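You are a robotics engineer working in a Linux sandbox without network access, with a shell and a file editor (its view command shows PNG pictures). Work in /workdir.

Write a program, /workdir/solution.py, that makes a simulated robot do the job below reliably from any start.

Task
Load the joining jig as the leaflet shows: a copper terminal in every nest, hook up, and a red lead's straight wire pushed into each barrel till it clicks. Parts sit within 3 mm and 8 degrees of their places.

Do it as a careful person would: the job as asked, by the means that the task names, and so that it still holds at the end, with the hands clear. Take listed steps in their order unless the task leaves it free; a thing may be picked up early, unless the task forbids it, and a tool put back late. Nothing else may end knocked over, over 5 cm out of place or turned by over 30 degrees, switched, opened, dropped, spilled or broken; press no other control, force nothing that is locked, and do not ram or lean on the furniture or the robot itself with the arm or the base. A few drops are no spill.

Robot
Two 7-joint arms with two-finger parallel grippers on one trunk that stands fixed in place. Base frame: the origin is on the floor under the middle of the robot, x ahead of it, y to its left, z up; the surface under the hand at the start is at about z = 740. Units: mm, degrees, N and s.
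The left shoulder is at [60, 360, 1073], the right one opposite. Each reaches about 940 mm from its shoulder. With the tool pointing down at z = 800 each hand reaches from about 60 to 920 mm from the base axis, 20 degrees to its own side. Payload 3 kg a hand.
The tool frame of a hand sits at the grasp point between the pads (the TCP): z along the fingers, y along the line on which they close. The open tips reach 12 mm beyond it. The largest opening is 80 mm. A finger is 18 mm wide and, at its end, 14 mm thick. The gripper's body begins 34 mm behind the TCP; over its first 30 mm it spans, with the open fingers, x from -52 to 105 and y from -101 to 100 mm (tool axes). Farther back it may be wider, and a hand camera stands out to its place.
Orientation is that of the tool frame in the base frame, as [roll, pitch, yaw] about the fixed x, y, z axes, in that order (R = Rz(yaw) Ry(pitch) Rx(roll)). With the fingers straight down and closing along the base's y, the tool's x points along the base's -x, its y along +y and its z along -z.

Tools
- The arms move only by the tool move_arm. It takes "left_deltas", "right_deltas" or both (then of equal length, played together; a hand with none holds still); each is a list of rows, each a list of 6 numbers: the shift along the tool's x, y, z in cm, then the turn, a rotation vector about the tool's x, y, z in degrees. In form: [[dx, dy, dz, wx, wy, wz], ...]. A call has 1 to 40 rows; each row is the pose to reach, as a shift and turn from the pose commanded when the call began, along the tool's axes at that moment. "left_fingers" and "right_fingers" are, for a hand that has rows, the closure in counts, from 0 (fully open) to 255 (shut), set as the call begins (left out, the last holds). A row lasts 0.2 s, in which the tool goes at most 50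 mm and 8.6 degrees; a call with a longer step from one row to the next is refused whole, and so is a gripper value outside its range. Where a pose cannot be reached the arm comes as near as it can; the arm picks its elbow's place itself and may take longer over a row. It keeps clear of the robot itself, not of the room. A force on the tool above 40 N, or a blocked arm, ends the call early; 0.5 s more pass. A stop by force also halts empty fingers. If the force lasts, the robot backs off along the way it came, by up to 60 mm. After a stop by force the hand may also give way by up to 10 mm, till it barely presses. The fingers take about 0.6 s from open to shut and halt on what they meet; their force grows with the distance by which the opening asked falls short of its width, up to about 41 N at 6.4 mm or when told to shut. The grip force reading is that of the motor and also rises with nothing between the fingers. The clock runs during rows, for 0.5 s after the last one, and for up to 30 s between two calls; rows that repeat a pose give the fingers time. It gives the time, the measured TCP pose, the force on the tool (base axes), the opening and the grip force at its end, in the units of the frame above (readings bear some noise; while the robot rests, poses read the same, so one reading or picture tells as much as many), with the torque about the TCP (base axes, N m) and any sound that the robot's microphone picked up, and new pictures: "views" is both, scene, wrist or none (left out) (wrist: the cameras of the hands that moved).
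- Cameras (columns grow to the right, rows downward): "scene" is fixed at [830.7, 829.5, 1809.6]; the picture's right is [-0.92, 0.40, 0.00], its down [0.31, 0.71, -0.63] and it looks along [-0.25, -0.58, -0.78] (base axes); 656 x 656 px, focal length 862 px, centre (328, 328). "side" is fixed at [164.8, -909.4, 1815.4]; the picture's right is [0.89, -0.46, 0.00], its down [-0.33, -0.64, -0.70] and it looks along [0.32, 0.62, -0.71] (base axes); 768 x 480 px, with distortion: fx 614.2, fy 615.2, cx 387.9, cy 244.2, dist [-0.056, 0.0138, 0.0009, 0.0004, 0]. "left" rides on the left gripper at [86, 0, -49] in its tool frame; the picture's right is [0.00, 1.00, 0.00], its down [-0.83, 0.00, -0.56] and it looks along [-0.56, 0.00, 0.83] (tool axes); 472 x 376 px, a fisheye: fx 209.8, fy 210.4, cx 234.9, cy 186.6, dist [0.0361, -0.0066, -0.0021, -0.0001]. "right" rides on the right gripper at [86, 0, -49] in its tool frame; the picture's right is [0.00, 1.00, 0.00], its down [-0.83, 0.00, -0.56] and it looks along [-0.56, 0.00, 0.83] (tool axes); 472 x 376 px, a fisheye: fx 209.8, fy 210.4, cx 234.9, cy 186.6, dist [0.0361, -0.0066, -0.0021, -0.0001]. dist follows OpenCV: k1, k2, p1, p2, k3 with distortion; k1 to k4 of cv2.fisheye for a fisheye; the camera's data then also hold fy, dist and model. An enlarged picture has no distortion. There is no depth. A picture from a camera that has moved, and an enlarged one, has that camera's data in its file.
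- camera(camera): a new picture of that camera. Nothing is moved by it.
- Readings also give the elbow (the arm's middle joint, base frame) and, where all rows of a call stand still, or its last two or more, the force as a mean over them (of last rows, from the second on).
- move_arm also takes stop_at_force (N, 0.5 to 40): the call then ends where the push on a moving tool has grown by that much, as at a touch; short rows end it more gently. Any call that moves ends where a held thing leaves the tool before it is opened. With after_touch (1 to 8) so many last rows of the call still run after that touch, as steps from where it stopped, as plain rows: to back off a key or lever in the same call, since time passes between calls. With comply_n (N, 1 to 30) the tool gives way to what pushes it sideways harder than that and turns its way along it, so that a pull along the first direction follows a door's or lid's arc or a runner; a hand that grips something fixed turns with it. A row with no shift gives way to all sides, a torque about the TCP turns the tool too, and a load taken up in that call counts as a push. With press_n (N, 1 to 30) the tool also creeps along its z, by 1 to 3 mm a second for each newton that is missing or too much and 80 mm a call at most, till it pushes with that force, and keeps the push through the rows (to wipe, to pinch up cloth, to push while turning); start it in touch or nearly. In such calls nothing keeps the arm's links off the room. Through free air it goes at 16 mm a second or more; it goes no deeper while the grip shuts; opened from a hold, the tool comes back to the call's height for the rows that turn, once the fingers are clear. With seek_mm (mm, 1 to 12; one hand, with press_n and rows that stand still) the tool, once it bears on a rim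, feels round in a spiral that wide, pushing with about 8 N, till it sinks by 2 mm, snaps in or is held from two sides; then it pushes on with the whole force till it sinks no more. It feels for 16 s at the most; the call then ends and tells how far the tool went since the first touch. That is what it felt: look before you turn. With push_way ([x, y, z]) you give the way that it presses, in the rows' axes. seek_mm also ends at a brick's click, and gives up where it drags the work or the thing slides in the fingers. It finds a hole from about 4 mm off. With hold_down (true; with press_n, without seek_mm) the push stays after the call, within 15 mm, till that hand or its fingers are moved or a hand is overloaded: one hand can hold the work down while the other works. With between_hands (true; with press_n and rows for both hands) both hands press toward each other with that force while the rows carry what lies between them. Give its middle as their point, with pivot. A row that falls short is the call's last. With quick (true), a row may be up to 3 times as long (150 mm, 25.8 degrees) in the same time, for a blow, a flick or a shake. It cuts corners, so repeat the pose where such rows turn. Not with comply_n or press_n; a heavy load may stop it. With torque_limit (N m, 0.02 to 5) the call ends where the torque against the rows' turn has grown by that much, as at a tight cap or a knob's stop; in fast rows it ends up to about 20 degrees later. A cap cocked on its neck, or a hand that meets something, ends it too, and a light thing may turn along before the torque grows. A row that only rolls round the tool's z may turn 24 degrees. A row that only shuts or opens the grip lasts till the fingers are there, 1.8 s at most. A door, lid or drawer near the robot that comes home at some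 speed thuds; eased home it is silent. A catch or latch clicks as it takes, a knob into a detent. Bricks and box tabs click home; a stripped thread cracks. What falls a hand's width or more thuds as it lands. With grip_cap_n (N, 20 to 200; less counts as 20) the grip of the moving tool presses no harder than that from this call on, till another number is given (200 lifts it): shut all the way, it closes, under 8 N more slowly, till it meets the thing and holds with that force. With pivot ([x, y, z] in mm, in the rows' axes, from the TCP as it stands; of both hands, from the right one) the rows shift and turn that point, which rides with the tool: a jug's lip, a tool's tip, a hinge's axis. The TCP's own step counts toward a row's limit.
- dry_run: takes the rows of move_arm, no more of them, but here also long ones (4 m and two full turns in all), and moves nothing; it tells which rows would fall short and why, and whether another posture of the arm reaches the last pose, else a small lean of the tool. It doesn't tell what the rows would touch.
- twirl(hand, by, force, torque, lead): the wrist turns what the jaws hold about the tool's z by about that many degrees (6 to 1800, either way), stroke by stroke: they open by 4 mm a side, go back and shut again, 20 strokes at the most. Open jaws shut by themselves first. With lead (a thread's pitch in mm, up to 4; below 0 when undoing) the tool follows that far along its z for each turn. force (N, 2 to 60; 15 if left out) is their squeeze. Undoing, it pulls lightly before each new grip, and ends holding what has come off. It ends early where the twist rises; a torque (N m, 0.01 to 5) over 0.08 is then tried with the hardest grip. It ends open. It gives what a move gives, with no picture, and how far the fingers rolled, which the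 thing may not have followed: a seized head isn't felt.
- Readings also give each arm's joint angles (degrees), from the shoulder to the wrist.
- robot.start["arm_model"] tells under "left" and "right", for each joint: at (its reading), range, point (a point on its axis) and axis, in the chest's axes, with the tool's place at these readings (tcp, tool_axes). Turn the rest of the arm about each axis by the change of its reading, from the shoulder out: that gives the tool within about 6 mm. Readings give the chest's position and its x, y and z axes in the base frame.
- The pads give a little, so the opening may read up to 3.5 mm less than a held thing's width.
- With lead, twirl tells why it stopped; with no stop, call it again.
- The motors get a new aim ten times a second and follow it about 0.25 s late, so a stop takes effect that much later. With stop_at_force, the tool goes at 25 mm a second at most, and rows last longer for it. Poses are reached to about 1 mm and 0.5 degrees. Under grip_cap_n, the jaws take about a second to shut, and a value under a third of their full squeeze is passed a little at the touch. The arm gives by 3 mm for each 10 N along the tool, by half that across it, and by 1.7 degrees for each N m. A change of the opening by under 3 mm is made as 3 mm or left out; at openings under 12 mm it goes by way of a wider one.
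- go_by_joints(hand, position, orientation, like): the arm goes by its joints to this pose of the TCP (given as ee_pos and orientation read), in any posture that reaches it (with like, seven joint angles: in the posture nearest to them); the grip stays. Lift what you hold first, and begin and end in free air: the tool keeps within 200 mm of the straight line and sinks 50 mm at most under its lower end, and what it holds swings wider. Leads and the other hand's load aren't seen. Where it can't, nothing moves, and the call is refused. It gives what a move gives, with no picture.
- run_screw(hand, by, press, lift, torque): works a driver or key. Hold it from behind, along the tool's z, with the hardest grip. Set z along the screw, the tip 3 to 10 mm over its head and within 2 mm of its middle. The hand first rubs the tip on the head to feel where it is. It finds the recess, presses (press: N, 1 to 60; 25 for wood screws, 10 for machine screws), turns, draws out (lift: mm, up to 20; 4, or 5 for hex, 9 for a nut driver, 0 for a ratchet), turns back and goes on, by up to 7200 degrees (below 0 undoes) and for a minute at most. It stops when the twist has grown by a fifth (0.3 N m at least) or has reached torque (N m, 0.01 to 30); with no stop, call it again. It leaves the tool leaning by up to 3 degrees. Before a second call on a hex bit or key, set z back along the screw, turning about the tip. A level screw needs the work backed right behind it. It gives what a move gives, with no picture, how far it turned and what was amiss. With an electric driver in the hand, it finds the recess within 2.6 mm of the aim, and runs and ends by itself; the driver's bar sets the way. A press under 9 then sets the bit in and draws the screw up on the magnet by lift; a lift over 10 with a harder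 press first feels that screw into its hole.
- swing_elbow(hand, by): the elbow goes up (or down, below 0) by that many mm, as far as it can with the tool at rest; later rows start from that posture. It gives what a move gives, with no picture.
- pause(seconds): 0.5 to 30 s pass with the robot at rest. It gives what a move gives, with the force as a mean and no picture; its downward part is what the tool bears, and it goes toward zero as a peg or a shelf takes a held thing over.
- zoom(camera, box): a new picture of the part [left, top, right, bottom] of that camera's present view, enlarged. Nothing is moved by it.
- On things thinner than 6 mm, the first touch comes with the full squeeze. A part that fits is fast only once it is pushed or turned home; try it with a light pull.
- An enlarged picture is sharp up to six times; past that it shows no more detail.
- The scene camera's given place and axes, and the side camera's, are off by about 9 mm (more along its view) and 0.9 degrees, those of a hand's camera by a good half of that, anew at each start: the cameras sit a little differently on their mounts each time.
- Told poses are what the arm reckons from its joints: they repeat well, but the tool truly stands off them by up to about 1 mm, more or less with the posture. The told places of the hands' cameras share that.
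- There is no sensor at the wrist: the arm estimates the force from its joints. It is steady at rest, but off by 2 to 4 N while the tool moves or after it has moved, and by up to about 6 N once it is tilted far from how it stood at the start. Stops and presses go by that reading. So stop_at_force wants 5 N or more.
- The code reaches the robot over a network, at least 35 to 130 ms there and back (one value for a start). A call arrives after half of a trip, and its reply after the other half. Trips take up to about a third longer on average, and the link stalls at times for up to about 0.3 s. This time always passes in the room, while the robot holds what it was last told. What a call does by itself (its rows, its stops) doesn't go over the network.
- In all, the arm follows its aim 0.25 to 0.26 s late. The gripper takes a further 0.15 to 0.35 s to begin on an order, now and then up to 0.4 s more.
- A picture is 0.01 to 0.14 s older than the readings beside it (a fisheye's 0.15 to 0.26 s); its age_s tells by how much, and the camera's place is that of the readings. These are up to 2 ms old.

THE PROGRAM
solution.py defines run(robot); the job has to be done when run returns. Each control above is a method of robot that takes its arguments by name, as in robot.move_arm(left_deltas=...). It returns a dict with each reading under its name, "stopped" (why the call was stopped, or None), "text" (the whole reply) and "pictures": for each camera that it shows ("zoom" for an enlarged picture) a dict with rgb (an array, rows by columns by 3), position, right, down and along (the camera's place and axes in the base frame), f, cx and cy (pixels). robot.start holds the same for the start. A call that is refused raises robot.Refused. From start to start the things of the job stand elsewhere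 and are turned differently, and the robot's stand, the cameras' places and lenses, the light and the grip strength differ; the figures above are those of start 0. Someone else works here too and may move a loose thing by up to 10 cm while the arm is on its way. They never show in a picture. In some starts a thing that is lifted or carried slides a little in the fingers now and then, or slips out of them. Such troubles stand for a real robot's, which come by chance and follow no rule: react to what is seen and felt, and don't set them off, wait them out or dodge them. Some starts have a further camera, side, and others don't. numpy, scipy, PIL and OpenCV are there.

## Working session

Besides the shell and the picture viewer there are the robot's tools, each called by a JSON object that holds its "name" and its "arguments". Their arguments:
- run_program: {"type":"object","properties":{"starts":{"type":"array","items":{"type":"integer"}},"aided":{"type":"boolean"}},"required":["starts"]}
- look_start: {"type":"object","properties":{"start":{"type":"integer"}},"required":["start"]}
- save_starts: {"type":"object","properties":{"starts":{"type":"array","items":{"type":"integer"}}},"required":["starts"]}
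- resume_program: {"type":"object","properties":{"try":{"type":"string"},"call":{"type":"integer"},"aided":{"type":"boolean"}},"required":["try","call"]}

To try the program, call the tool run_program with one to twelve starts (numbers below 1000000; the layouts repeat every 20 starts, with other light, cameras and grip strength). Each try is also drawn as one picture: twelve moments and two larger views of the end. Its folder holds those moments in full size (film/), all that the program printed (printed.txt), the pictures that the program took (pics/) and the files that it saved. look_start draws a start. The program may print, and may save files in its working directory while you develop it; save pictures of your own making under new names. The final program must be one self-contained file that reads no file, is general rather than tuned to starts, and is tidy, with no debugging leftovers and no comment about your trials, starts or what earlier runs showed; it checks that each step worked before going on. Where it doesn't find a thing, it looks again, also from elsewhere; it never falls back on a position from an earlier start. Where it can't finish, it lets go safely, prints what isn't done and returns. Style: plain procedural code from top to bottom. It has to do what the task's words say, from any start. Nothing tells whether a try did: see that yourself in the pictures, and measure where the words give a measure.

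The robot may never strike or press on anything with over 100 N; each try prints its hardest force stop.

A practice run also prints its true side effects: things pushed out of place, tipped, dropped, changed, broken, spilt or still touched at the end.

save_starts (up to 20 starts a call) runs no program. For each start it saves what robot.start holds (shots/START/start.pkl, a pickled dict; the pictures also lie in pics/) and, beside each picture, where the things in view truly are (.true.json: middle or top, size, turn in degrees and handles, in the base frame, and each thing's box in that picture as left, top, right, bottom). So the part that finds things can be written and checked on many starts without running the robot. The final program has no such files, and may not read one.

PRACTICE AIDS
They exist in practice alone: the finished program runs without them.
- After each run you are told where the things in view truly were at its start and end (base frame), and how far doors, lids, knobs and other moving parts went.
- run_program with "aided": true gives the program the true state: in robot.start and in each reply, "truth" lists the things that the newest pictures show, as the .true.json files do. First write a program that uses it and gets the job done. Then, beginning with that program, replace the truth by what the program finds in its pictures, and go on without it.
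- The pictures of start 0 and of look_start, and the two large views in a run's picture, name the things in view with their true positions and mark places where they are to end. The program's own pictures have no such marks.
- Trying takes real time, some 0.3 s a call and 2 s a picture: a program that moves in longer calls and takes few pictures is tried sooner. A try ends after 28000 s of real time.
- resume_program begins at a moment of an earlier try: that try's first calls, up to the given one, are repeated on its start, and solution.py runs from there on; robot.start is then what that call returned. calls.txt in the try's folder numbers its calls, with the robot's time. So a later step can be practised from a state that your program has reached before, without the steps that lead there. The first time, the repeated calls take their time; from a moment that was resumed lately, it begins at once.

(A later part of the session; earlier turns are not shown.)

```bash
cd /workdir && cat src/50_parts.py src/60_plan.py
```

```text
# ---------------------------------------------------------------- finding the parts

def over_jig(S, points, margin=0.0):
    local = apply(inv(S.jig), points)
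    return bool(np.any((abs(local[..., 0]) < PLATE_HALF[0] + margin) & (abs(local[..., 1]) < PLATE_HALF[1] + margin)))


def on_jig(S, kind, T):
    return over_jig(S, corners(kind, T), -1)


def obstructions(S, view, without=None):
    """The mask of all that may hide a part, or be taken for one."""
    others = [(part.kind, part.pose) for part in S.loose if part is not without]
    mask = hand_mask(view) | parts_mask(view, held_parts(S, view) + seated_parts(S) + others, 1.5)
    if S.easel is not None:
        mask |= silhouette(view, EASEL, S.easel)
    return mask


def guesses(view, kind, hidden, spot, floor):
    """For each way of lying, the two poses near the spot whose silhouettes best match the part's colour."""
    pixel = project(view, spot)[0]
    shrink = 1.5 / pixels_per_mm(view, spot)
    small = SimpleNamespace(eye=view.eye, f=view.f * shrink, size=(90, 90), centre=(view.centre - pixel) * shrink + 45)
    evidence = np.where(view.warm, 1, -np.clip(0.4 + 3 * view.cool, 0.4, 1)).astype(np.float32) * ~hidden
    patch = cv2.warpAffine(evidence, np.c_[shrink * np.eye(2), 75 - shrink * pixel], (150, 150))
    found = []
    for pitch, roll in kind.rests:
        lying = resting(kind, pose(*spot, 0, pitch, roll), floor)
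        matches = []
        for yaw in range(0, 180 if kind.wires else 360, 9):
            T = pose(*lying[:3, 3], yaw, pitch, roll)
            scores = cv2.matchTemplate(patch, silhouette(small, kind.body, T).astype(np.float32), cv2.TM_CCORR)
            _, score, _, offset = cv2.minMaxLoc(scores)
            T[:3, 3] = on_plane(view, project(view, T[:3, 3])[0] + (np.array(offset) - 30) / shrink, T[2, 3])
            matches.append((score, T))
        matches.sort(key=lambda match: -match[0])
        found.append(matches[0])
        found += [match for match in matches if difference(match[1], matches[0][1])[1] > 40][:1]
    top = max(score for score, _ in found)
    return [T for score, T in found if score > 0.7 * top > 0]


def overlap(sights, kind, T):
    """How well the part's silhouette and its colour coincide, from 0 to 1.

    Faces that glare or mirror the ground lose their colour; they count in part if they differ from the ground.
    """
    both = either = 0
    for view, hidden in sights:
        shown = silhouette(view, kind.body, T)
        near = grown(shown, 4 * pixels_per_mm(view, T[:3, 3])) & ~hidden
        if (near & ~shown).any():
            pale = view.cool < np.median(view.cool[near & ~shown]) - 0.1
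            both += np.where(view.warm, 1, 0.7 * pale)[shown & near].sum()
            either += ((shown | view.warm) & near).sum()
    return both / max(either, 1)


def kind_by_colour(view, mask):
    """Whether the most strongly coloured pixels in the mask are copper or red; None if there are none."""
    mask = mask & view.warm
    if mask.sum() < 10:
        return None
    red, green, blue = view.rgb[mask & (view.cool <= np.median(view.cool[mask]))].mean(axis=0) + 1
    return TERMINAL if math.log(green / blue) > 0.335 * math.log(red / blue) else LEAD


def wire_evidence(sights, T):
    """How much speaks for a lead's wires being where this pose has them."""
    total = 0.0
    for view, hidden in sights:
        _, pixels, normals = outline(view, WIRE_GLINT, T, hidden)
        if len(pixels):
            scale = pixels_per_mm(view, T[:3, 3])
            inner, outer = (cv2.remap(view.dull, (pixels + side * scale * normals)[None].astype(np.float32), None,
                                      cv2.INTER_LINEAR) for side in (-1.3, 1.3))
            total += (np.clip((outer - inner) / 0.2, -0.5, 1) - 0.3).sum() / scale
    return total


def with_wires(sights, T):
    """Of the poses that a sleeve's outline leaves open, the one that puts its wire and tail right."""
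    sights = [(view, hidden | grown(silhouette(view, LEAD.body, T), 2)) for view, hidden in sights]
    options = [T @ pose(yaw=flip, roll=roll) for flip in (0, 180) for roll in range(-220, 41, 10)]
    return max(options, key=lambda option: wire_evidence(sights, option) + 2 * (abs(numbers(option)[5]) < 5))


def refine(S, sights, kind, T, layers=None):
    """Fit a part that lies on the table or, with more freedom, on the jig."""
    roll = 10 if kind.wires and layers is None else 0.5
    slack = (5, 5, 4, 15, 12, 25) if on_jig(S, kind, T) else (5, 5, 0.15, 15, 0.3, roll)
    return fit(sights, layers or layers_of(kind), T, levelled(T), slack, (3, 2, 1.5, 1, 0.7, 0.5))


def recognise(S, views, spot):
    """The part that the pictures show at the spot, or None."""
    sights = [(view, obstructions(S, view)) for view in views]
    floors = {S.table} | ({S.jig[2, 3] + 3} if over_jig(S, spot, 25) else set())
    best = (0.55, None, None)
    for kind, floor, (view, hidden) in product(KINDS, floors, sights):
        middle = on_plane(views[0], project(views[0], spot)[0], floor + 6)
        if not over_jig(S, middle, -3 if floor == S.table else 8) == (floor > S.table):
            continue
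        for guess in guesses(view, kind, hidden, middle, floor):
            T = refine(S, sights, kind, guess, layers_of(kind)[:1]).pose
            score = overlap(sights, kind, T) + 0.03 * (abs(numbers(T)[5]) < 20)
            score -= 0.2 * (kind_by_colour(view, silhouette(view, kind.body, T)) is not kind)
            if score > best[0]:
                best = (score, kind, T)
    score, kind, T = best
    if kind is None:
        return None
    found = refine(S, sights, kind, with_wires(sights, T) if kind.wires else T)
    dev_log('recognise', kind.name, numbers(found.pose).round(1), round(score, 2), round(found.support, 2))  #DEV
    if found.support < 0.35:
        return None
    return SimpleNamespace(kind=kind, pose=found.pose, relays=0, gauged=kind is TERMINAL)


def in_picture(view, points):
    pixels, depths = project(view, points)
    return depths.min() > 8 and ((pixels > 0) & (pixels < view.size[::-1])).all()


def is_gone(view, hidden, kind, T):
    """Whether the picture shows the place of a part, without the part."""
    shown = silhouette(view, kind.body, T)
    visible = shown & ~hidden
    return (in_picture(view, apply(T, np.vstack(kind.body))) and visible.sum() > 0.7 * shown.sum()
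            and (visible & grown(view.warm, 1)).sum() < 0.3 * visible.sum())


def is_workable(spot):
    return spot[0] > NEAREST - 15 and norm(spot[:2]) < 1150


def strangers(S, view):
    """Forget the loose parts that are gone from the picture, and give the spots that show unlisted ones."""
    hidden = hand_mask(view) | parts_mask(view, held_parts(S, view), 3)
    if S.easel is not None:
        hidden |= grown(silhouette(view, EASEL, S.easel), 3)
    for part in [part for part in S.loose if is_gone(view, hidden, part.kind, part.pose)]:
        dev_log('gone', part.kind.name, numbers(part.pose).round(1))  #DEV
        forget(S, part)
    listed = parts_mask(view, seated_parts(S) + [(part.kind, part.pose) for part in S.loose], 3)
    count, labels, stats, middles = cv2.connectedComponentsWithStats((view.warm & ~hidden & ~listed).astype(np.uint8))
    spots = []
    for k in range(1, count):
        spot = on_plane(view, middles[k], S.table + 6)
        scale = pixels_per_mm(view, spot)
        if stats[k, 4] < 90 * scale ** 2 or stats[k, 2:4].max() > 130 * scale or not is_workable(spot):
            continue
        ring = grown(labels == k, 12 * scale) & ~view.warm & ~hidden
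        on_ground = over_jig(S, spot, 15) or (view.cool[ring] > 0.15).sum() > 0.6 * ring.sum()
        if on_ground and all(norm(spot - other) > 20 for other in S.unknown):
            spots.append(spot)
    return spots


def forget(S, part):
    S.loose = [other for other in S.loose if other is not part]
    S.last_seen = part.pose[:3, 3]


def viewpoints(S, hand, spot, yaws, distances, pitches=(0, -15, -28)):
    """For each yaw, a free pose within reach that shows the spot, if there is one."""
    heights, points = np.maximum(height_map(S), S.table + PART_HEIGHT), hand_points(80)
    for yaw in yaws:
        for distance, pitch in product(distances, pitches):
            T = viewpoint(S, hand, spot, yaw, distance, pitch)
            if spare_reach(S, hand, T) > 10 and clearance(heights, points, T) > 12:
                yield T
                break


def examine(S, hand, spot):
    """Look closely at a spot from two sides and list the part that lies there."""
    yaws = [yaw * SIDE[hand] for yaw in (-55, 15, -100, 55)]
    views = []
    for T in list(viewpoints(S, hand, spot, yaws, (190, 250, 330)))[:2]:
        travel(S, hand, T, opening=80)
        views.append(look_at(S, hand, spot, 55))
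        blobs = [other for other in strangers(S, views[0]) if norm(other - spot) < 35]
        spot = min(blobs, key=lambda other: norm(other - spot), default=spot)
        if not blobs:
            return
    part = recognise(S, views, spot) if views else None
    if part is None:
        dev_log('unknown', spot.round(1))  #DEV
        S.unknown.append(spot)
    elif not adopt(S, part):
        S.loose.append(part)


def gauge(S, part):
    """Measure a lead's roll from low behind its tail; from above, the glint on the wire misleads."""
    for hand in sorted(HANDS, key=lambda hand: hand != S.working):
        T = next(viewpoints(S, hand, part.pose[:3, 3], [numbers(part.pose)[3]], [150], (-30, -24)), None)
        if T is not None:
            travel(S, hand, T, opening=60)
            view = look_at(S, hand, apply(part.pose, (-10, 0, 0)), 40)
            found = refine(S, [(view, obstructions(S, view, part))], LEAD, part.pose)
            dev_log('gauge', numbers(found.pose).round(1), round(found.support, 2))  #DEV
            if found.support > 0.6:
                part.pose, part.gauged = found.pose @ pose(roll=-GLINT_ROLL), True
            return


def adopt(S, part):
    """List a part as loaded if it sits in a station; a lead only if it has clicked in there."""
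    for station in S.joined if part.kind is LEAD else range(len(STATIONS)):
        if is_near(part.pose, seat(S.jig, part.kind, station), *SEAT_TOLERANCE):
            S.loaded[part.kind.name].add(station)
            return True
    return False


def missing(S):
    """How many of the parts that the job needs are neither in the jig nor known to lie somewhere."""
    return sum(max(len(STATIONS) - len(S.loaded[kind.name]) - sum(part.kind is kind for part in S.loose), 0)
               for kind in KINDS)


def scan(S, hand, closely):
    """List the parts in the hand camera's wide view. Upright ones need no close look, unless it is asked for."""
    wide = look_wide(S, hand)
    doubtful = []
    for spot in strangers(S, wide):
        if any(norm(part.pose[:3, 3] - spot) < 12 for part in S.loose):
            continue
        part = None if closely else recognise(S, [look_at(S, hand, spot, 55)], spot)
        if part is not None and is_upright(S, part):
            part.pose, part.gauged = with_roll(part.pose, 0), True
            S.loose.append(part)
        else:
            doubtful.append(spot)
    for spot in doubtful:
        examine(S, hand, spot)
    for spot in strangers(S, wide):
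        examine(S, hand, spot)


def is_upright(S, part, tolerance=20):
    return abs(numbers(part.pose)[5]) < tolerance and not on_jig(S, part.kind, part.pose)


def survey(S, closely):
    """Look over the table, beginning where a part was last seen, till no part is missing."""
    S.unknown = []
    places = [(570, -290), (780, -270), (570, 290), (780, 270), (570, 0), (780, 0),
              (570, 520), (800, 520), (570, -520), (800, -520), (930, 330), (930, -330)]
    if S.last_seen is not None:
        places = sorted(places + [tuple(S.last_seen[:2])], key=lambda place: math.dist(place, S.last_seen[:2]))
    for yaw, (x, y) in product((0, -50), places):
        if missing(S) <= S.lost:
            break
        for hand in sorted(HANDS, key=lambda hand: -y * SIDE[hand] - 100 * (hand == S.working)):
            spot = np.array([max(x, 470), y, S.table])
            T = next(viewpoints(S, hand, spot, [yaw * SIDE[hand]], (330, 400)), None)
            if T is not None:
                travel(S, hand, T, opening=80)
                scan(S, hand, closely)
                break
    S.lost, S.last_seen = missing(S), None
    dev_log('surveyed', len(S.loose), 'loose, lost', S.lost)  #DEV


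# ---------------------------------------------------------------- planning grasps and moves

# A hold is the point of a part that comes between the pads, how far the fingertips reach past it,
# and how high their lowest corner stays above the part's underside.
SEATING_HOLD = {'terminal': ((9.6, 0, 4.5), 2.5, 6.3), 'lead': ((0, 0, 0), 2.5, 3.9)}
CROSS_HOLDS = {'terminal': [((10.1, 0, 2), 3, 2.3), ((-12, 0, 0), 2.3, 2.3)],
               'lead': [((0, 0, 0), 3, 2.3), ((-8, 0, 0), 3, 2.3)]}
END_HOLD = {'terminal': ((0, 0, 1), 3.5, 2.3), 'lead': ((3.8, 0, 0), 3.5, 2.3)}
LENGTH = {'terminal': 40.8, 'lead': 59.5}
ROLL_TOLERANCE = 5.5
HOVER = 30.0


def grasp_of(kind, hold, turn=0, pitch=0, roll=0, gap=6.0):
    """A way of taking a part: the hand turned from its heading, leaning, and open by a gap on each side."""
    endwise = abs(turn) == 90
    askew = 0 if endwise else abs(wrapped(2 * turn)) / 2
    span = LENGTH[kind.name] if endwise else 12.5 / math.cos(math.radians(askew)) + 18 * math.tan(math.radians(askew))
    effort = 0.4 * askew + 0.15 * abs(pitch) + 0.6 * abs(roll) + (6 - gap) + 3 * (abs(turn) > 90) + 14 * endwise
    return SimpleNamespace(point=hold[0], depth=hold[1], low=hold[2], turn=turn, pitch=pitch, roll=roll,
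                           endwise=endwise, opening=span + 2 * gap, effort=effort)


def seating_grasps(kind):
    return [grasp_of(kind, SEATING_HOLD[kind.name], 0, pitch, 0, gap) for pitch, gap in product((0, -10), (6, 3))]


def relay_grasps(kind):
    ways = list(product(CROSS_HOLDS[kind.name], (0, 180, 18, -18, 162, -162, 35, -35, 145, -145)))
    ways += product([END_HOLD[kind.name]], (90, -90))
    return [grasp_of(kind, hold, turn, pitch, roll, gap)
            for (hold, turn), pitch, roll, gap in product(ways, (0, -10, -17, -24, -32, 12, 24, 36, 45), (0, 7, -7), (6, 3))]


def grasp_pose(kind, T, grasp):
    """The pose of the hand for this grasp of a part that lies at T."""
    hand = pose(*apply(T, grasp.point), numbers(T)[3] + grasp.turn, grasp.pitch, grasp.roll)
    hand = hand @ pose(np.interp(grasp.pitch, (-45, -25, -10, 10, 25, 45), (6.5, 4.5, 0, 0, -4.5, -6.5)), 0, TIP - grasp.depth)
    tips = apply(hand, block((-9, 9), (-grasp.opening / 2 - 14, grasp.opening / 2 + 14), [-TIP]))
    underside = apply(T, np.vstack(kind.body))[:, 2].min()
    return raised(hand, max(underside + grasp.low - tips[:, 2].min(), 0))


def bites(kind, T, grasp, hand):
    """Whether the pads reach far enough past the hold to keep the part."""
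    return apply(inv(hand) @ T, grasp.point)[2] > -TIP + 0.7


def in_hand(T, grasp, hand):
    """The part's pose in the hand once the pads have squared and centred it."""
    values = numbers(inv(hand) @ T @ pose(*grasp.point))
    values[1], values[3] = 0, 90 * round(values[3] / 90)
    return pose(*values) @ inv(pose(*grasp.point))


def is_free(S, hand, T, opening, heights, spare=3.0):
    return (min(spare_reach(S, hand, T), spare_reach(S, hand, raised(T, HOVER))) > spare
            and clearance(heights, hand_points(opening), T) > 0.4)


def take_pose(S, hand, part, grasp, heights):
    """Where the hand can take the part with this grasp, a little higher if the jig is in the way; or None."""
    lowest = grasp_pose(part.kind, part.pose, grasp)
    for lift in (0, 1, 2, 3, 4) if on_jig(S, part.kind, part.pose) else (0,):
        T = raised(lowest, lift)
        if bites(part.kind, part.pose, grasp, T) and is_free(S, hand, T, grasp.opening, heights):
            return T
    return None


def roll_of(kind, T):
    """The roll that has to be undone; a lead's tail can only come round over the top."""
    return wrapped(numbers(T)[5], -90 if kind is LEAD else 0)


def is_ready(S, part):
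    """Whether the part lies on the table as it has to lie in the jig."""
    return (part.gauged or part.relays > 2) and is_upright(S, part, ROLL_TOLERANCE)


def misses(S, T, angle=181):
    """How many grasps near this pose have come to nothing."""
    return sum(is_near(T, other, 30, angle) for other in S.missed)


def bad_record(S, part, T):
    return 8 * part.relays + 6 * misses(S, T) + 12 * misses(S, T, 15)


def can_seat(S, hand, kind, station, held, heights):
    T = seat(S.jig_for[hand], kind, station) @ inv(held)
    return is_free(S, hand, T, 21, heights) and is_free(S, hand, T @ pose(-19 * (kind is LEAD)), 13, heights)


def fingers_fit(kind, held):
    """Whether the fingertips stay over a station's walls or rails, and short of its end, with the part so held."""
    x, _, z = apply(kind.seat @ inv(held), block((-9, 9), (-8.5, 8.5), (-TIP, 4 - TIP))).T
    wall, end = (6.5, 46.2) if kind is TERMINAL else (3.0, 0.0)
    return z.min() > wall - 1.8 and x.max() < end


def seating_hands(S, kind, station):
    """The hands that can put a part of this kind into the station."""
    heights, lying = height_map(S, fittings=False), pose()
    grips = [in_hand(lying, grasp, grasp_pose(kind, lying, grasp)) for grasp in seating_grasps(kind)]
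    return [hand for hand in HANDS if any(can_seat(S, hand, kind, station, held, heights) for held in grips)]


def plan_seating(S, kind, station, hands):
    """The best way of taking a part straight to the station, or None."""
    options = []
    for part in [part for part in S.loose if part.kind is kind and is_ready(S, part)]:
        heights = height_map(S, part)
        bare = height_map(S, part, fittings=False)
        for hand, grasp in product(hands, seating_grasps(kind)):
            T = take_pose(S, hand, part, grasp, heights)
            if (T is not None and misses(S, T, 15) < 3
                    and can_seat(S, hand, kind, station, in_hand(part.pose, grasp, T), bare)):
                # Parts that only this hand can reach go first.
                cost = (grasp.effort + bad_record(S, part, T) + 2 * (hand != S.working)
                        - 0.01 * norm(part.pose[:3, 3] - S.shoulder[OTHER[hand]]))
                options.append((cost, SimpleNamespace(hand=hand, part=part, grasp=grasp, station=station)))
    return min(options, key=lambda option: option[0])[1] if options else None


def levelling(kind, held):
    """The pitch and roll at which the hand sets its part down most nearly upright, and the roll that is left."""
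    yaw, pitch, roll = *numbers(held)[3:5], roll_of(kind, held)
    cos, sin = math.cos(math.radians(yaw)), math.sin(math.radians(yaw))
    lean = np.clip(-sin * roll - cos * pitch, -30, 40)
    tilt = np.clip(sin * pitch - cos * roll, -7, 7) * (abs(sin) > 0.7 or abs(roll) < 25)
    return lean, tilt, roll + cos * tilt + sin * lean


def find_spot(S, hand, held, receivers, y, heights):
    """The pose of the hand that sets its part down on the clear table before the jig, near y; or None."""
    spots = sorted(product((-125, -165, -205), range(-280, 281, 20)), key=lambda spot: abs(spot[1] - y) - spot[0])
    taken = [part.pose[:3, 3] for part in S.loose if part is not held.source] + S.unknown
    kind, next_grasp = held.kind, seating_grasps(held.kind)[0]
    fingertips = block((-9, 9), (-held.opening / 2 - 14, held.opening / 2 + 14), [-TIP])
    for heading in (0, 30, -30, 60, -60, 100, -100):
        T = pose(0, 0, 0, 0, *levelling(kind, held.pose)[:2])
        T = pose(yaw=numbers(S.jig)[3] + heading - numbers(T @ held.pose)[3]) @ T
        height = S.table + max(-corners(kind, T @ held.pose)[:, 2].min(), 1.0 - apply(T, fingertips)[:, 2].min())
        for spot in spots:
            place = apply(S.jig, (*spot, 0))
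            goal = pose(*(place - (T @ held.pose)[:3, 3])[:2], height) @ T
            next_pose = grasp_pose(kind, resting(kind, levelled(goal @ held.pose), S.table), next_grasp)
            if (all(norm((other - place)[:2]) > 70 for other in taken)
                    and is_free(S, hand, goal, held.opening, heights, 15)
                    and any(is_free(S, other, next_pose, 25, heights, 15) for other in receivers)):
                return goal
    return None


def holding(part, grasp, hand):
    """What the hand holds once it has shut at this pose."""
    return SimpleNamespace(kind=part.kind, source=part, pose=in_hand(part.pose, grasp, hand), opening=grasp.opening)


def plan_relay(S, parts, receivers, y):
    """The best way of bringing one of the parts to a clear spot, upright or more nearly so; or None."""
    options = []
    for part in parts:
        for grasp in relay_grasps(part.kind):
            T = pose(*part.pose[:3, 3], numbers(part.pose)[3] + grasp.turn, grasp.pitch, grasp.roll)
            _, tilt, left = levelling(part.kind, in_hand(part.pose, grasp, T))
            cost = grasp.effort + bad_record(S, part, T) + (25 + 0.6 * abs(left)) * (abs(left) > 3) + 0.2 * abs(tilt)
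            options += [(cost + 2 * (hand != S.working), hand, part, grasp) for hand in HANDS]
    maps = {id(part): height_map(S, part) for part in parts}
    for _, hand, part, grasp in sorted(options, key=lambda option: option[0]):
        T = take_pose(S, hand, part, grasp, maps[id(part)])
        if T is not None and find_spot(S, hand, holding(part, grasp, T), receivers, y, maps[id(part)]) is not None:
            return SimpleNamespace(hand=hand, part=part, grasp=grasp, station=None, receivers=receivers, y=y)
    return None


def plan_step(S, kind, station):
    """What to do next for the station: clear the jig, seat a part, or bring one within reach."""
    strays = [part for part in S.loose if on_jig(S, part.kind, part.pose) and misses(S, part.pose) < 6]
    plan = strays and plan_relay(S, strays, HANDS, apply(inv(S.jig), strays[0].pose[:3, 3])[1])
    if plan:
        return plan
    hands = seating_hands(S, kind, station)
    parts = [part for part in S.loose if part.kind is kind]
    return hands and (plan_seating(S, kind, station, hands) or plan_relay(S, parts, hands, STATIONS[station]))
```

```bash
cd /workdir && cat src/70_job.py src/dev.py
```

```text
# ---------------------------------------------------------------- taking and setting down

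RELEASE_OPENING = 21.0
WALL_RUN = 3.5
LEAD_RUN = 18.0


def sweep(S, hand, view):
    """Examine whatever the picture shows that was not known. True if there was anything."""
    spots = [spot for spot in strangers(S, view) if in_picture(view, spot + block((-8, 8), (-8, 8), [0]))]
    for spot in spots:
        examine(S, hand, spot)
    return bool(spots)


def sight_part(S, hand, part):
    """From above the grasp, measure the part anew. False if things are not as they were."""
    view = look_at(S, hand, part.pose[:3, 3], 50)
    if sweep(S, hand, view) or not any(other is part for other in S.loose):
        return False
    sights = [(view, obstructions(S, view, part))]
    found = refine(S, sights, part.kind, part.pose)
    match = overlap(sights, part.kind, found.pose)
    dev_log('sight_part', part.kind.name, found.shift.round(2), 'roll', numbers(found.pose)[5].round(1), round(found.support, 2), round(match, 2))  #DEV
    if found.support < 0.6 or match < 0.65:
        forget(S, part)
        return False
    roll = numbers(part.pose)[5]
    if part.kind is LEAD and abs(wrapped(numbers(found.pose)[5] - roll)) < 14:
        part.pose = with_roll(found.pose, roll)
    else:
        part.pose, part.gauged = found.pose, part.kind is TERMINAL
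    return True


def take(S, plan):
    """Pick the planned part up. False if the plan has to be made anew."""
    hand, part, grasp = plan.hand, plan.part, plan.grasp
    goal = take_pose(S, hand, part, grasp, height_map(S, part))
    S.missed.append(goal)
    planned_roll = roll_of(part.kind, part.pose)
    travel(S, hand, raised(goal, HOVER), opening=grasp.opening)
    if not sight_part(S, hand, part):
        return False
    goal = take_pose(S, hand, part, grasp, height_map(S, part))
    if goal is None or (abs(roll_of(part.kind, part.pose) - planned_roll) > 4 if plan.station is None
                        else not is_ready(S, part)):
        return False
    move(S, hand, [raised(goal, 17)])
    trim(S, hand, 0.7)
    height = lower(S, hand, goal, 9, step=6)
    if 0.7 < height < 2:
        height = lower(S, hand, raised(goal, 0.3 - height), 9) + 0.3 - height
    forget(S, part)
    if height > 2:
        raise Trouble(f'the fingers met something beside a {part.kind.name}')
    move(S, hand, [], opening=0)
    if abs(width(S, hand) - (LENGTH[part.kind.name] if grasp.endwise else 12.0)) > 4.5:
        raise Trouble(f'the fingers did not close on a {part.kind.name}')
    S.missed.pop()
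    S.held = holding(part, grasp, told(S, hand))
    S.held.width = width(S, hand)
    if part.kind is LEAD:
        withdraw(S, hand, part.pose)
    return True


def withdraw(S, hand, T):
    """If the wire of the lead that was taken at T is in a barrel, draw it out before the lead is lifted."""
    x, y, _ = apply(inv(S.jig) @ T, (33.3, 0, 0))
    for station in S.loaded[TERMINAL.name]:
        if abs(y - STATIONS[station]) < 4 and 2 < x < 21 and abs(numbers(inv(S.jig) @ T)[3]) < 15:
            S.joined.discard(station)
            move(S, hand, [along(S.aim[hand], S.jig[:3, 0], -x - 8)], step=3)


def measure_held(S, view):
    """Measure how the part lies in the fingers. False if it cannot be made out."""
    kind, hand = S.held.kind, view.grip
    sights = [(view, silhouette(view, hand_shape(view.opening), hand) | parts_mask(view, seated_parts(S), 1))]
    start, pads = hand @ S.held.pose, hand @ pose(z=3 - TIP)
    reaches = (3, 2, 1.5, 1, 0.7, 0.5)
    found = fit(sights, layers_of(kind), start, pads, (2, 0.5, 1, 0.7, 12, 1), reaches)
    if found.support < 0.75:
        fits = [fit(sights, layers_of(kind), start, pads, (8, 0.5, 3, 0.7, 30, 1), reaches, np.array([x, 0, 0, 0, pitch, 0.0]))
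                for x, pitch in product((-6, 0, 6), (-40, -20, 0, 20, 40))]
        found = max(fits + [found], key=lambda found: found.support)
    dev_log('held', kind.name, found.shift.round(2), round(found.support, 2))  #DEV
    if found.support < 0.45:
        return False
    if norm(found.shift[:3]) < 4 and abs(found.shift[4]) < 3.5:
        # A small shift is taken to lie across the line of sight, as the picture says little about depth.
        found = fit(sights, layers_of(kind), start, pads @ pose(pitch=34), (0.15, 0.3, 3, 0.2, 0.15, 0.3), reaches)
        dev_log('held tight', kind.name, found.shift.round(2), round(found.support, 2))  #DEV
    S.held.pose = inv(hand) @ found.pose
    return True


def let_go(S, hand, opening):
    held, S.held = S.held, None
    S.last_seen = (told(S, hand) @ held.pose)[:3, 3]
    move(S, hand, [], opening=opening)
    move(S, hand, [raised(S.aim[hand], HOVER)], step=12)


def set_down(S, hand, receivers, y):
    """Lay the held part on a clear spot of the table, and list it there."""
    held = S.held
    for rest in range(5, -1, -1):
        goal = find_spot(S, hand, held, receivers, y, height_map(S))
        if goal is None:
            goal = find_spot(S, hand, held, HANDS, y, height_map(S))
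        if goal is None:
            S.unknown = []
            raise Trouble(f'no clear spot was found for a {held.kind.name}')
        before = held.pose
        spot = (goal @ before)[:3, 3]
        travel(S, hand, raised(goal, HOVER + 8))
        view = look_at(S, hand, spot + (0, 0, 15), 55)
        seen = measure_held(S, view)
        blocked = [other for other in strangers(S, view) if norm(other - spot) < 55 and seen and rest]
        S.unknown += blocked
        if not blocked and is_near(held.pose, before, 3, 3):
            break
    move(S, hand, [raised(goal, 6 if seen else 25)])
    lower(S, hand, raised(goal, -5), 6, step=2.5)
    lying = told(S, hand) @ held.pose
    let_go(S, hand, held.opening)
    part = SimpleNamespace(kind=held.kind, pose=resting(held.kind, levelled(lying), S.table),
                           relays=held.source.relays + 1, gauged=held.kind is TERMINAL or is_ready(S, held.source))
    if abs(numbers(lying)[5]) > 12 or not seen:
        examine(S, hand, lying[:3, 3])
    else:
        S.loose.append(part)
        sight_part(S, hand, part)


# ---------------------------------------------------------------- loading a station

def arrive(S, hand, station, back):
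    """Bring the held part over its station and measure both. Gives the hand's pose that seats it, and the jig's."""
    kind, jig = S.held.kind, S.jig_for[hand]
    hover = raised(seat(jig, kind, station) @ pose(-back) @ inv(S.held.pose), 17)
    before = along(hover, jig[:3, 0], -95 - apply(inv(jig), hover[:3, 3])[0])
    travel(S, hand, hover, via=[] if norm(S.aim[hand][:3, 3] - hover[:3, 3]) < 40 else [before])
    view = look_at(S, hand, apply(jig, (-5 - back / 2, STATIONS[station], 5)), 58)
    seen = measure_held(S, view)
    if not seen or not fingers_fit(kind, S.held.pose) or abs(numbers(view.grip @ S.held.pose)[4]) > 12:
        raise Trouble(f'the {kind.name} has moved in the fingers')
    if any(abs(apply(inv(jig), spot)[1] - STATIONS[station]) < 45 and over_jig(S, spot) for spot in strangers(S, view)):
        raise Trouble(f'something lies in the way at station {station + 1}')
    jig = local_jig(S, view, station)
    return seat(jig, kind, station) @ inv(S.held.pose), jig


def local_jig(S, view, station):
    """The jig's pose as the arm reckons it in its present posture."""
    fits = []
    for slack, reaches in (((1, 1, 0.5, 0.3, 0.1, 0.1), (2, 1.5, 1.2)), ((3, 3, 1, 0.5, 0.2, 0.2), (4, 3, 2, 1.5, 1.2))):
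        if not fits or fits[0].support < 0.9:
            fits.append(fit_jig(S, view, S.jig_for[view.hand], (0, STATIONS[station], 0), slack,
                                (JIG_BY_COLOUR, reaches), (JIG_BY_EDGES, (0.7, 0.5, 0.4))))
    found = fits[-1] if fits[-1].support > fits[0].support + 0.04 else fits[0]
    dev_log('local_jig', station, found.shift.round(2), round(found.support, 2))  #DEV
    if found.support < 0.45:
        raise Trouble(f'station {station + 1} could not be made out')
    return found.pose


def sits_right(S, view, jig, kind, station):
    """Whether the picture shows a part of this kind on its seat in the station."""
    place = seat(jig, kind, station)
    others = [(other, seat(jig, other, k)) for other in KINDS for k in S.loaded[other.name]
              if other is not kind or k != station]
    sights = [(view, hand_mask(view) | parts_mask(view, others, 0.5))]
    found = fit(sights, layers_of(kind), place, place, (3, 1.5, 0.5, 5, 2.5, 5), (2.5, 1.5, 1, 0.7, 0.5))
    match = overlap(sights, kind, found.pose)
    dev_log('sits', kind.name, station, found.shift.round(2), round(found.support, 2), round(match, 2))  #DEV
    return found.support > 0.5 and match > 0.6 and is_near(found.pose, place, *SEAT_TOLERANCE)


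def confirm(S, hand, kind, station):
    """Look at a part that has just been let go, and list it as loaded."""
    S.loaded[kind.name].add(station)
    view = look_at(S, hand, seat(S.jig_for[hand], kind, station)[:3, 3], 55)
    if not sits_right(S, view, local_jig(S, view, station), kind, station):
        raise Trouble(f'the {kind.name} does not sit right in station {station + 1}')


def bed_down(S, hand, goal):
    """Lower the held part from over the goal till it lies on the jig. Gives the pose in which it barely bears."""
    move(S, hand, [raised(goal, 8)], step=10)
    trim(S, hand, 0.7)
    height = lower(S, hand, raised(goal, -2), 8) - 2
    dev_log('bed_down', round(height, 2))  #DEV
    return raised(goal, height) if height < 5.5 else None


def place_terminal(S, hand, station):
    """Lower the terminal short of its place, slide its hook up to the nest's end wall, and let it down there."""
    for _ in range(3):
        home, jig = arrive(S, hand, station, 0)
        way = jig[:3, 0]
        start = bed_down(S, hand, along(home, way, -WALL_RUN))
        if start is not None:
            start = raised(start, 0.5)
            move(S, hand, [start, along(start, way, 2 * WALL_RUN)], step=1.5, stop_at_force=9)
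            run = (told(S, hand) - start)[:3, 3] @ way
            S.aim[hand] = along(start, way, run)
            drop = 3.5 - lower(S, hand, raised(along(start, way, run - 0.3), -3.5), 6, step=1.5)
            dev_log('wall at', round(run - WALL_RUN, 2), 'drop', round(drop, 2))  #DEV
            if (told(S, hand) - home)[2, 3] < 4.5:
                let_go(S, hand, RELEASE_OPENING)
                return confirm(S, hand, TERMINAL, station)
        dev_log('RETRY terminal', station, loud=True)  #DEV
    raise Trouble(f'the terminal did not go down into nest {station + 1}')


def push_home(S, hand, home, way):
    """Push in small steps past the pose at which the lead is home, till it clicks. Ends with the push eased."""
    idle = force(S, hand) @ way
    for beyond in np.arange(0, 17, 1.5):
        if S.clicked:
            break
        move(S, hand, [along(home, way, beyond)], step=1.5)
        advance = (told(S, hand) - home)[:3, 3] @ way
        dev_log('push', beyond, round(advance, 2), round(idle - force(S, hand) @ way, 1), S.clicked)  #DEV
        if advance > 5 or idle - force(S, hand) @ way > 31:
            break
    ahead = (S.aim[hand] - told(S, hand))[:3, 3] @ way
    move(S, hand, [along(S.aim[hand], way, 0.3 - ahead)], step=3)


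def insert_lead(S, hand, station):
    """Lay the lead between the rails, slide its wire into the barrel and push till it clicks."""
    for _ in range(3):
        home, jig = arrive(S, hand, station, LEAD_RUN)
        way = jig[:3, 0]
        start = bed_down(S, hand, along(home, way, -LEAD_RUN))
        S.clicked = False
        if start is not None:
            home = raised(along(start, way, LEAD_RUN), -0.3)
            if move(S, hand, [raised(start, -0.3), along(home, way, -4)], step=3, stop_at_force=14):
                push_home(S, hand, home, way)
            if S.clicked:
                S.joined.add(station)
                let_go(S, hand, RELEASE_OPENING)
                return confirm(S, hand, LEAD, station)
            move(S, hand, [start], step=5, stop_at_force=25)
        dev_log('RETRY lead', station, loud=True)  #DEV
    raise Trouble(f'the lead did not click into barrel {station + 1}')


def inspect(S, station):
    """Look at a station from the side, and strike out the parts that do not sit right."""
    kinds = [kind for kind in KINDS if station in S.loaded[kind.name]]
    for hand in sorted(HANDS, key=lambda hand: hand != S.working) if kinds else ():
        spot = apply(S.jig_for[hand], (0, STATIONS[station], 5))
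        T = next(viewpoints(S, hand, spot, [-20 * SIDE[hand]], [170]), None)
        if T is not None:
            travel(S, hand, T, opening=80)
            view = look_at(S, hand, spot, 62)
            jig = local_jig(S, view, station)
            for kind in kinds:
                if not sits_right(S, view, jig, kind, station):
                    S.loaded[kind.name].remove(station)
                    S.last_seen = spot
            return


# ---------------------------------------------------------------- the job

ORDER = [(TERMINAL, 0), (LEAD, 0), *product(KINDS, range(1, len(STATIONS)))]
ROUNDS, TRIES, STEPS, MOST_TROUBLES = 3, 7, 12, 45


def load(S, kind, station):
    """Get one part into one station, by as many steps as it takes."""
    for _ in range(STEPS):
        if missing(S) > S.lost:
            survey(S, closely=True)
        if station in S.loaded[kind.name] or (kind is LEAD and station not in S.loaded[TERMINAL.name]):
            return
        for part in S.loose:
            if part.kind is kind and not part.gauged and is_upright(S, part, 50):
                gauge(S, part)
        plan = plan_step(S, kind, station)
        if not plan:
            return
        dev_log('PLAN', kind.name, station, plan.hand, numbers(plan.part.pose).round(0), 'direct' if plan.station is not None else 'relay', {k: v for k, v in vars(plan.grasp).items() if k in ('point', 'turn', 'pitch', 'roll', 'opening')})  #DEV
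        if not take(S, plan):
            continue
        if plan.station is None:
            set_down(S, plan.hand, plan.receivers, plan.y)
        elif kind is TERMINAL:
            place_terminal(S, plan.hand, station)
        else:
            insert_lead(S, plan.hand, station)


def recover(S):
    """After a step that failed: empty the hand, and see again what is where on the jig."""
    hand = S.working
    if hand is not None and S.aim[hand][2, 3] < S.table + 70:
        if S.held is None:
            move(S, hand, [], opening=max(width(S, hand) + 9, RELEASE_OPENING))
        move(S, hand, [raised(S.aim[hand], HOVER)], step=12)
    place = S.aim[hand][:3, 3] if S.held else S.last_seen
    y = apply(inv(S.jig), place)[1] if place is not None else 0
    if S.held:
        set_down(S, hand, HANDS, y)
    if hand is not None and is_wound_up(S, hand):
        park(S, hand)
    for station, other in enumerate(STATIONS):
        if place is not None and over_jig(S, place, 60) and abs(other - y) < 70:
            inspect(S, station)
    S.troubled = False


def persist(S, step, *arguments):
    """Try a step till it goes through, putting things in order after each trouble. False if it never does."""
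    for _ in range(min(TRIES, MOST_TROUBLES - S.troubles)):
        try:
            if S.troubled:
                recover(S)
            step(S, *arguments)
            return True
        except Trouble as trouble:
            print(f'Trouble: {trouble}.')
            dev_trouble(S, step.__name__, *[getattr(a, 'name', a) for a in arguments], trouble)  #DEV
            S.troubled, S.troubles = True, S.troubles + 1
    return False


def retire(S):
    """Leave the hands empty and clear of the work."""
    hand = S.working
    try:
        if S.held:
            lower(S, hand, raised(S.aim[hand], S.table - S.aim[hand][2, 3]), 6)
            let_go(S, hand, S.held.opening)
        if hand is not None:
            park(S, hand)
    except Trouble as trouble:
        print(f'Trouble: {trouble}.')


def run(robot):
    S = begin(robot)
    if persist(S, park, 'right') and all(persist(S, calibrate, hand) for hand in HANDS):
        persist(S, survey, False)
        for _ in range(ROUNDS):
            for kind, station in ORDER:
                persist(S, load, kind, station)
            for station in reversed(range(len(STATIONS))):
                persist(S, inspect, station)
            if all(station in S.loaded[kind.name] for kind, station in ORDER):
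                break
            S.lost, S.missed = 0, []
    retire(S)
    for kind in KINDS:
        empty = [station + 1 for station in range(len(STATIONS)) if station not in S.loaded[kind.name]]
        print(f'Not done: no {kind.name} seated in stations {empty}.' if empty else f'Every {kind.name} is seated.')

# ---- development aids
import pickle as _pickle, time as _time, copy as _copy
np.set_printoptions(suppress=True, linewidth=200)
DEV = SimpleNamespace(file=None, pics=[], n=0, calls=0, t0=_time.time(), fits=[], S=None)
def dev_log(*a, loud=False):
    if DEV.file is None: DEV.file = open('log.txt', 'w')
    print(*a, file=DEV.file, flush=True)
    if loud: print(*a)
class DevStop(Exception): pass
DEV.troubles, DEV.max_troubles, DEV.max_calls = 0, 10, 1100
def dev_trouble(S, *a):
    DEV.troubles += 1
    dev_log('TROUBLE', *a, f'(call {DEV.calls})')
    if DEV.troubles >= DEV.max_troubles: raise DevStop
def dev_move(S, hand, batch, options):
    if DEV.calls > DEV.max_calls: raise DevStop
    DEV.calls += 1; DEV.S = S
    r = S.reply; e = numbers(inv(batch[-1]) @ told(S, hand))
    dev_log(f"  #{DEV.calls} t={r['clock']:.0f} {hand[0]} n={len(batch)} to", numbers(batch[-1]).round(1), 'err', e.round(1), 'F', r[hand + '_ft_force'], 'w', r[hand + '_width'], r[hand + '_grip_force'], 'J', np.round(r[hand + '_joint angles']).astype(int),
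            {k: v for k, v in options.items()} or '', 'STOP' if r['stopped'] else '', *[l[:170] for l in r['text'].split('\n') if not l.startswith(('left_', 'right_', 'chest', 'clock', 'left joints allow', 'right joints allow')) and l.strip()])
def dev_picture(S, hand, picture, truth):
    DEV.calls += 1; DEV.n += 1
    st = {k: v for k, v in vars(S).items() if k not in ('robot', 'easel_sights', 'lens', 'heights', 'reply', 'loose', 'held')}
    st['reply'] = {k: v for k, v in S.reply.items() if k not in ('pictures', 'arm_model', 'truth')}
    strip = lambda p: {k: (v.name if k == 'kind' else v) for k, v in vars(p).items() if k != 'source'}
    st['loose'] = [strip(p) for p in S.loose]; st['held'] = strip(S.held) if S.held else None
    DEV.pics.append(_copy.deepcopy(dict(n=DEV.n, call=DEV.calls, hand=hand, state=st, picture={k: v for k, v in picture.items() if k != 'rgb'})))
    DEV.pics[-1]['fits'] = []; DEV.pics[-1]['truth'] = truth
    dev_log(f'  #{DEV.calls} picture {DEV.n}')
def dev_fit(sights, layers, T, support):
    if DEV.pics:
        view, hidden = sights[-1]
        DEV.pics[-1]['fits'].append((np.vstack([outline(view, l[0], T, hidden)[1] for l in layers]).astype('f2'), support))
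def dev_dump():
    _pickle.dump(DEV.pics, open('pics.pkl', 'wb'))
    dev_log('real time', round(_time.time() - DEV.t0), 'cpu', round(_time.process_time()), 'calls', DEV.calls, 'pictures', DEV.n, 'clock', DEV.S and DEV.S.reply['clock'], loud=True)
```

{"name": "run_program", "arguments": {"starts": [53,69,73,89]}}

```text
start 53: the program ran to its end; ended at 579 s after 440 calls; force stops 0; side effects: none; picture: runs/019_start53/film.png
truly, at the start (base frame, mm): large copper terminal middle [545.0, 286.0, 747.0], turned -112.0 degrees; large copper terminal middle [573.0, 367.0, 747.0], turned -87.0 degrees; large copper terminal middle [599.0, 434.0, 747.0], turned -64.0 degrees; large copper terminal middle [613.0, 264.0, 747.0], turned -95.0 degrees; large copper terminal middle [660.0, 350.0, 747.0], turned -114.0 degrees; large copper terminal middle [591.0, 323.0, 747.0], turned -83.0 degrees; large copper terminal middle [785.0, 279.0, 747.0], turned -94.0 degrees; large copper terminal middle [675.0, 416.0, 747.0], turned -48.0 degrees; large copper terminal middle [744.0, 411.0, 747.0], turned -76.0 degrees; thick red lead middle [558.0, -205.0, 746.0], turned -84.0 degrees; thick red lead middle [562.0, -302.0, 746.0], turned -102.0 degrees; thick red lead middle [646.0, -388.0, 746.0], turned -55.0 degrees; thick red lead middle [811.0, -184.0, 746.0], turned -82.0 degrees; thick red lead middle [659.0, -260.0, 746.0], turned -118.0 degrees; thick red lead middle [670.0, -309.0, 746.0], turned -90.0 degrees; thick red lead middle [807.0, -230.0, 746.0], turned -97.0 degrees
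truly, at the end (base frame, mm): large copper terminal middle [654.0, -90.0, 759.0], turned -90.0 degrees; large copper terminal middle [654.0, -10.0, 759.0], turned -90.0 degrees; large copper terminal middle [654.0, 70.0, 759.0], turned -90.0 degrees; large copper terminal middle [654.0, -130.0, 759.0], turned -90.0 degrees; large copper terminal middle [654.0, 30.0, 759.0], turned -90.0 degrees; large copper terminal middle [654.0, -50.0, 759.0], turned -90.0 degrees; large copper terminal middle [654.0, 110.0, 759.0], turned -90.0 degrees; large copper terminal middle [654.0, 150.0, 759.0], turned -90.0 degrees; large copper terminal middle [654.0, 190.0, 759.0], turned -90.0 degrees; thick red lead middle [615.0, -92.0, 757.0], turned -90.0 degrees; thick red lead middle [615.0, -52.0, 757.0], turned -90.0 degrees; thick red lead middle [615.0, 188.0, 757.0], turned -90.0 degrees; thick red lead middle [615.0, 108.0, 757.0], turned -90.0 degrees; thick red lead middle [615.0, -12.0, 756.0], turned -90.0 degrees; thick red lead middle [615.0, 28.0, 757.0], turned -90.0 degrees; thick red lead middle [615.0, 148.0, 757.0], turned -90.0 degrees
Trouble: the part slipped out of the fingers.
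Every terminal is seated.
Every lead is seated.
real time 494 cpu 27 calls 440 pictures 115 clock 578.6

start 69: the program ran to its end; ended at 641 s after 497 calls; force stops 0; side effects: none; picture: runs/019_start69/film.png
truly, at the start (base frame, mm): large copper terminal middle [445.0, 151.0, 747.0], turned -95.0 degrees; large copper terminal middle [480.0, 293.0, 747.0], turned -111.0 degrees; large copper terminal middle [523.0, 249.0, 747.0], turned -111.0 degrees; large copper terminal middle [707.0, 162.0, 747.0], turned -85.0 degrees; large copper terminal middle [594.0, 297.0, 747.0], turned -114.0 degrees; large copper terminal middle [588.0, 252.0, 747.0], turned -86.0 degrees; large copper terminal middle [730.0, 131.0, 747.0], turned -93.0 degrees; large copper terminal middle [746.0, 198.0, 747.0], turned -80.0 degrees; large copper terminal middle [785.0, 261.0, 747.0], turned -132.0 degrees; thick red lead middle [440.0, -292.0, 746.0], turned -82.0 degrees; thick red lead middle [437.0, -357.0, 746.0], turned -94.0 degrees; thick red lead middle [543.0, -308.0, 746.0], turned -81.0 degrees; thick red lead middle [690.0, -204.0, 746.0], turned -118.0 degrees; thick red lead middle [622.0, -341.0, 746.0], turned -110.0 degrees; thick red lead middle [553.0, -392.0, 746.0], turned -109.0 degrees; thick red lead middle [634.0, -274.0, 746.0], turned -47.0 degrees
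truly, at the end (base frame, mm): large copper terminal middle [604.0, -140.0, 759.0], turned -90.0 degrees; large copper terminal middle [604.0, -60.0, 759.0], turned -90.0 degrees; large copper terminal middle [604.0, -100.0, 759.0], turned -90.0 degrees; large copper terminal middle [604.0, 20.0, 759.0], turned -90.0 degrees; large copper terminal middle [604.0, 60.0, 759.0], turned -90.0 degrees; large copper terminal middle [604.0, -20.0, 759.0], turned -90.0 degrees; large copper terminal middle [604.0, -180.0, 759.0], turned -90.0 degrees; large copper terminal middle [604.0, 100.0, 759.0], turned -90.0 degrees; large copper terminal middle [604.0, 140.0, 759.0], turned -90.0 degrees; thick red lead middle [565.0, -142.0, 757.0], turned -90.0 degrees; thick red lead middle [565.0, -102.0, 757.0], turned -90.0 degrees; thick red lead middle [565.0, -62.0, 757.0], turned -90.0 degrees; thick red lead middle [565.0, -22.0, 757.0], turned -90.0 degrees; thick red lead middle [565.0, 58.0, 757.0], turned -90.0 degrees; thick red lead middle [565.0, 98.0, 757.0], turned -90.0 degrees; thick red lead middle [565.0, 18.0, 757.0], turned -90.0 degrees
Trouble: the part slipped out of the fingers.
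Trouble: the part slipped out of the fingers.
Trouble: the part slipped out of the fingers.
Every terminal is seated.
Every lead is seated.
real time 551 cpu 28 calls 497 pictures 135 clock 641.3

start 73: the program ran to its end; ended at 573 s after 418 calls; force stops 0; side effects: none; picture: runs/019_start73/film.png
truly, at the start (base frame, mm): large copper terminal middle [545.0, 286.0, 747.0], turned -112.0 degrees; large copper terminal middle [573.0, 367.0, 747.0], turned -87.0 degrees; large copper terminal middle [599.0, 434.0, 747.0], turned -64.0 degrees; large copper terminal middle [613.0, 264.0, 747.0], turned -95.0 degrees; large copper terminal middle [660.0, 350.0, 747.0], turned -114.0 degrees; large copper terminal middle [591.0, 323.0, 747.0], turned -83.0 degrees; large copper terminal middle [785.0, 279.0, 747.0], turned -94.0 degrees; large copper terminal middle [675.0, 416.0, 747.0], turned -48.0 degrees; large copper terminal middle [744.0, 411.0, 747.0], turned -76.0 degrees; thick red lead middle [558.0, -205.0, 746.0], turned -84.0 degrees; thick red lead middle [562.0, -302.0, 746.0], turned -102.0 degrees; thick red lead middle [646.0, -388.0, 746.0], turned -55.0 degrees; thick red lead middle [811.0, -184.0, 746.0], turned -82.0 degrees; thick red lead middle [659.0, -260.0, 746.0], turned -118.0 degrees; thick red lead middle [670.0, -309.0, 746.0], turned -90.0 degrees; thick red lead middle [807.0, -230.0, 746.0], turned -97.0 degrees
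truly, at the end (base frame, mm): large copper terminal middle [654.0, -130.0, 759.0], turned -90.0 degrees; large copper terminal middle [654.0, -10.0, 759.0], turned -90.0 degrees; large copper terminal middle [654.0, 70.0, 759.0], turned -90.0 degrees; large copper terminal middle [654.0, -90.0, 759.0], turned -90.0 degrees; large copper terminal middle [654.0, 30.0, 759.0], turned -90.0 degrees; large copper terminal middle [654.0, -50.0, 759.0], turned -90.0 degrees; large copper terminal middle [654.0, 110.0, 759.0], turned -90.0 degrees; large copper terminal middle [654.0, 150.0, 759.0], turned -90.0 degrees; large copper terminal middle [654.0, 190.0, 759.0], turned -90.0 degrees; thick red lead middle [615.0, -92.0, 757.0], turned -90.0 degrees; thick red lead middle [615.0, -52.0, 757.0], turned -90.0 degrees; thick red lead middle [615.0, 188.0, 757.0], turned -90.0 degrees; thick red lead middle [615.0, 108.0, 757.0], turned -90.0 degrees; thick red lead middle [615.0, -12.0, 757.0], turned -90.0 degrees; thick red lead middle [615.0, 28.0, 757.0], turned -90.0 degrees; thick red lead middle [615.0, 148.0, 757.0], turned -90.0 degrees
Every terminal is seated.
Every lead is seated.
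real time 494 cpu 25 calls 418 pictures 108 clock 573.0

start 89: the program ran to its end; ended at 549 s after 428 calls; force stops 0; side effects: none; picture: runs/019_start89/film.png
truly, at the start (base frame, mm): large copper terminal middle [445.0, 152.0, 747.0], turned -95.0 degrees; large copper terminal middle [480.0, 293.0, 747.0], turned -111.0 degrees; large copper terminal middle [523.0, 250.0, 747.0], turned -111.0 degrees; large copper terminal middle [707.0, 162.0, 747.0], turned -85.0 degrees; large copper terminal middle [594.0, 298.0, 747.0], turned -114.0 degrees; large copper terminal middle [588.0, 252.0, 747.0], turned -86.0 degrees; large copper terminal middle [730.0, 131.0, 747.0], turned -93.0 degrees; large copper terminal middle [746.0, 198.0, 747.0], turned -80.0 degrees; large copper terminal middle [785.0, 261.0, 747.0], turned -132.0 degrees; thick red lead middle [440.0, -292.0, 746.0], turned -82.0 degrees; thick red lead middle [437.0, -356.0, 746.0], turned -94.0 degrees; thick red lead middle [543.0, -308.0, 746.0], turned -81.0 degrees; thick red lead middle [690.0, -204.0, 746.0], turned -118.0 degrees; thick red lead middle [622.0, -341.0, 746.0], turned -110.0 degrees; thick red lead middle [553.0, -392.0, 746.0], turned -109.0 degrees; thick red lead middle [634.0, -273.0, 746.0], turned -47.0 degrees
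truly, at the end (base frame, mm): large copper terminal middle [604.0, -140.0, 759.0], turned -90.0 degrees; large copper terminal middle [604.0, -60.0, 759.0], turned -90.0 degrees; large copper terminal middle [604.0, -100.0, 759.0], turned -90.0 degrees; large copper terminal middle [604.0, 20.0, 759.0], turned -90.0 degrees; large copper terminal middle [604.0, 101.0, 759.0], turned -90.0 degrees; large copper terminal middle [604.0, -20.0, 759.0], turned -90.0 degrees; large copper terminal middle [604.0, 61.0, 759.0], turned -90.0 degrees; large copper terminal middle [604.0, 141.0, 759.0], turned -90.0 degrees; large copper terminal middle [604.0, -179.0, 759.0], turned -90.0 degrees; thick red lead middle [565.0, -142.0, 757.0], turned -90.0 degrees; thick red lead middle [565.0, -102.0, 757.0], turned -90.0 degrees; thick red lead middle [565.0, -62.0, 757.0], turned -90.0 degrees; thick red lead middle [565.0, -22.0, 757.0], turned -90.0 degrees; thick red lead middle [565.0, 58.0, 757.0], turned -90.0 degrees; thick red lead middle [565.0, 99.0, 756.0], turned -90.0 degrees; thick red lead middle [565.0, 18.0, 757.0], turned -90.0 degrees
Trouble: the terminal has moved in the fingers.
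Every terminal is seated.
Every lead is seated.
real time 470 cpu 24 calls 428 pictures 113 clock 548.8
```

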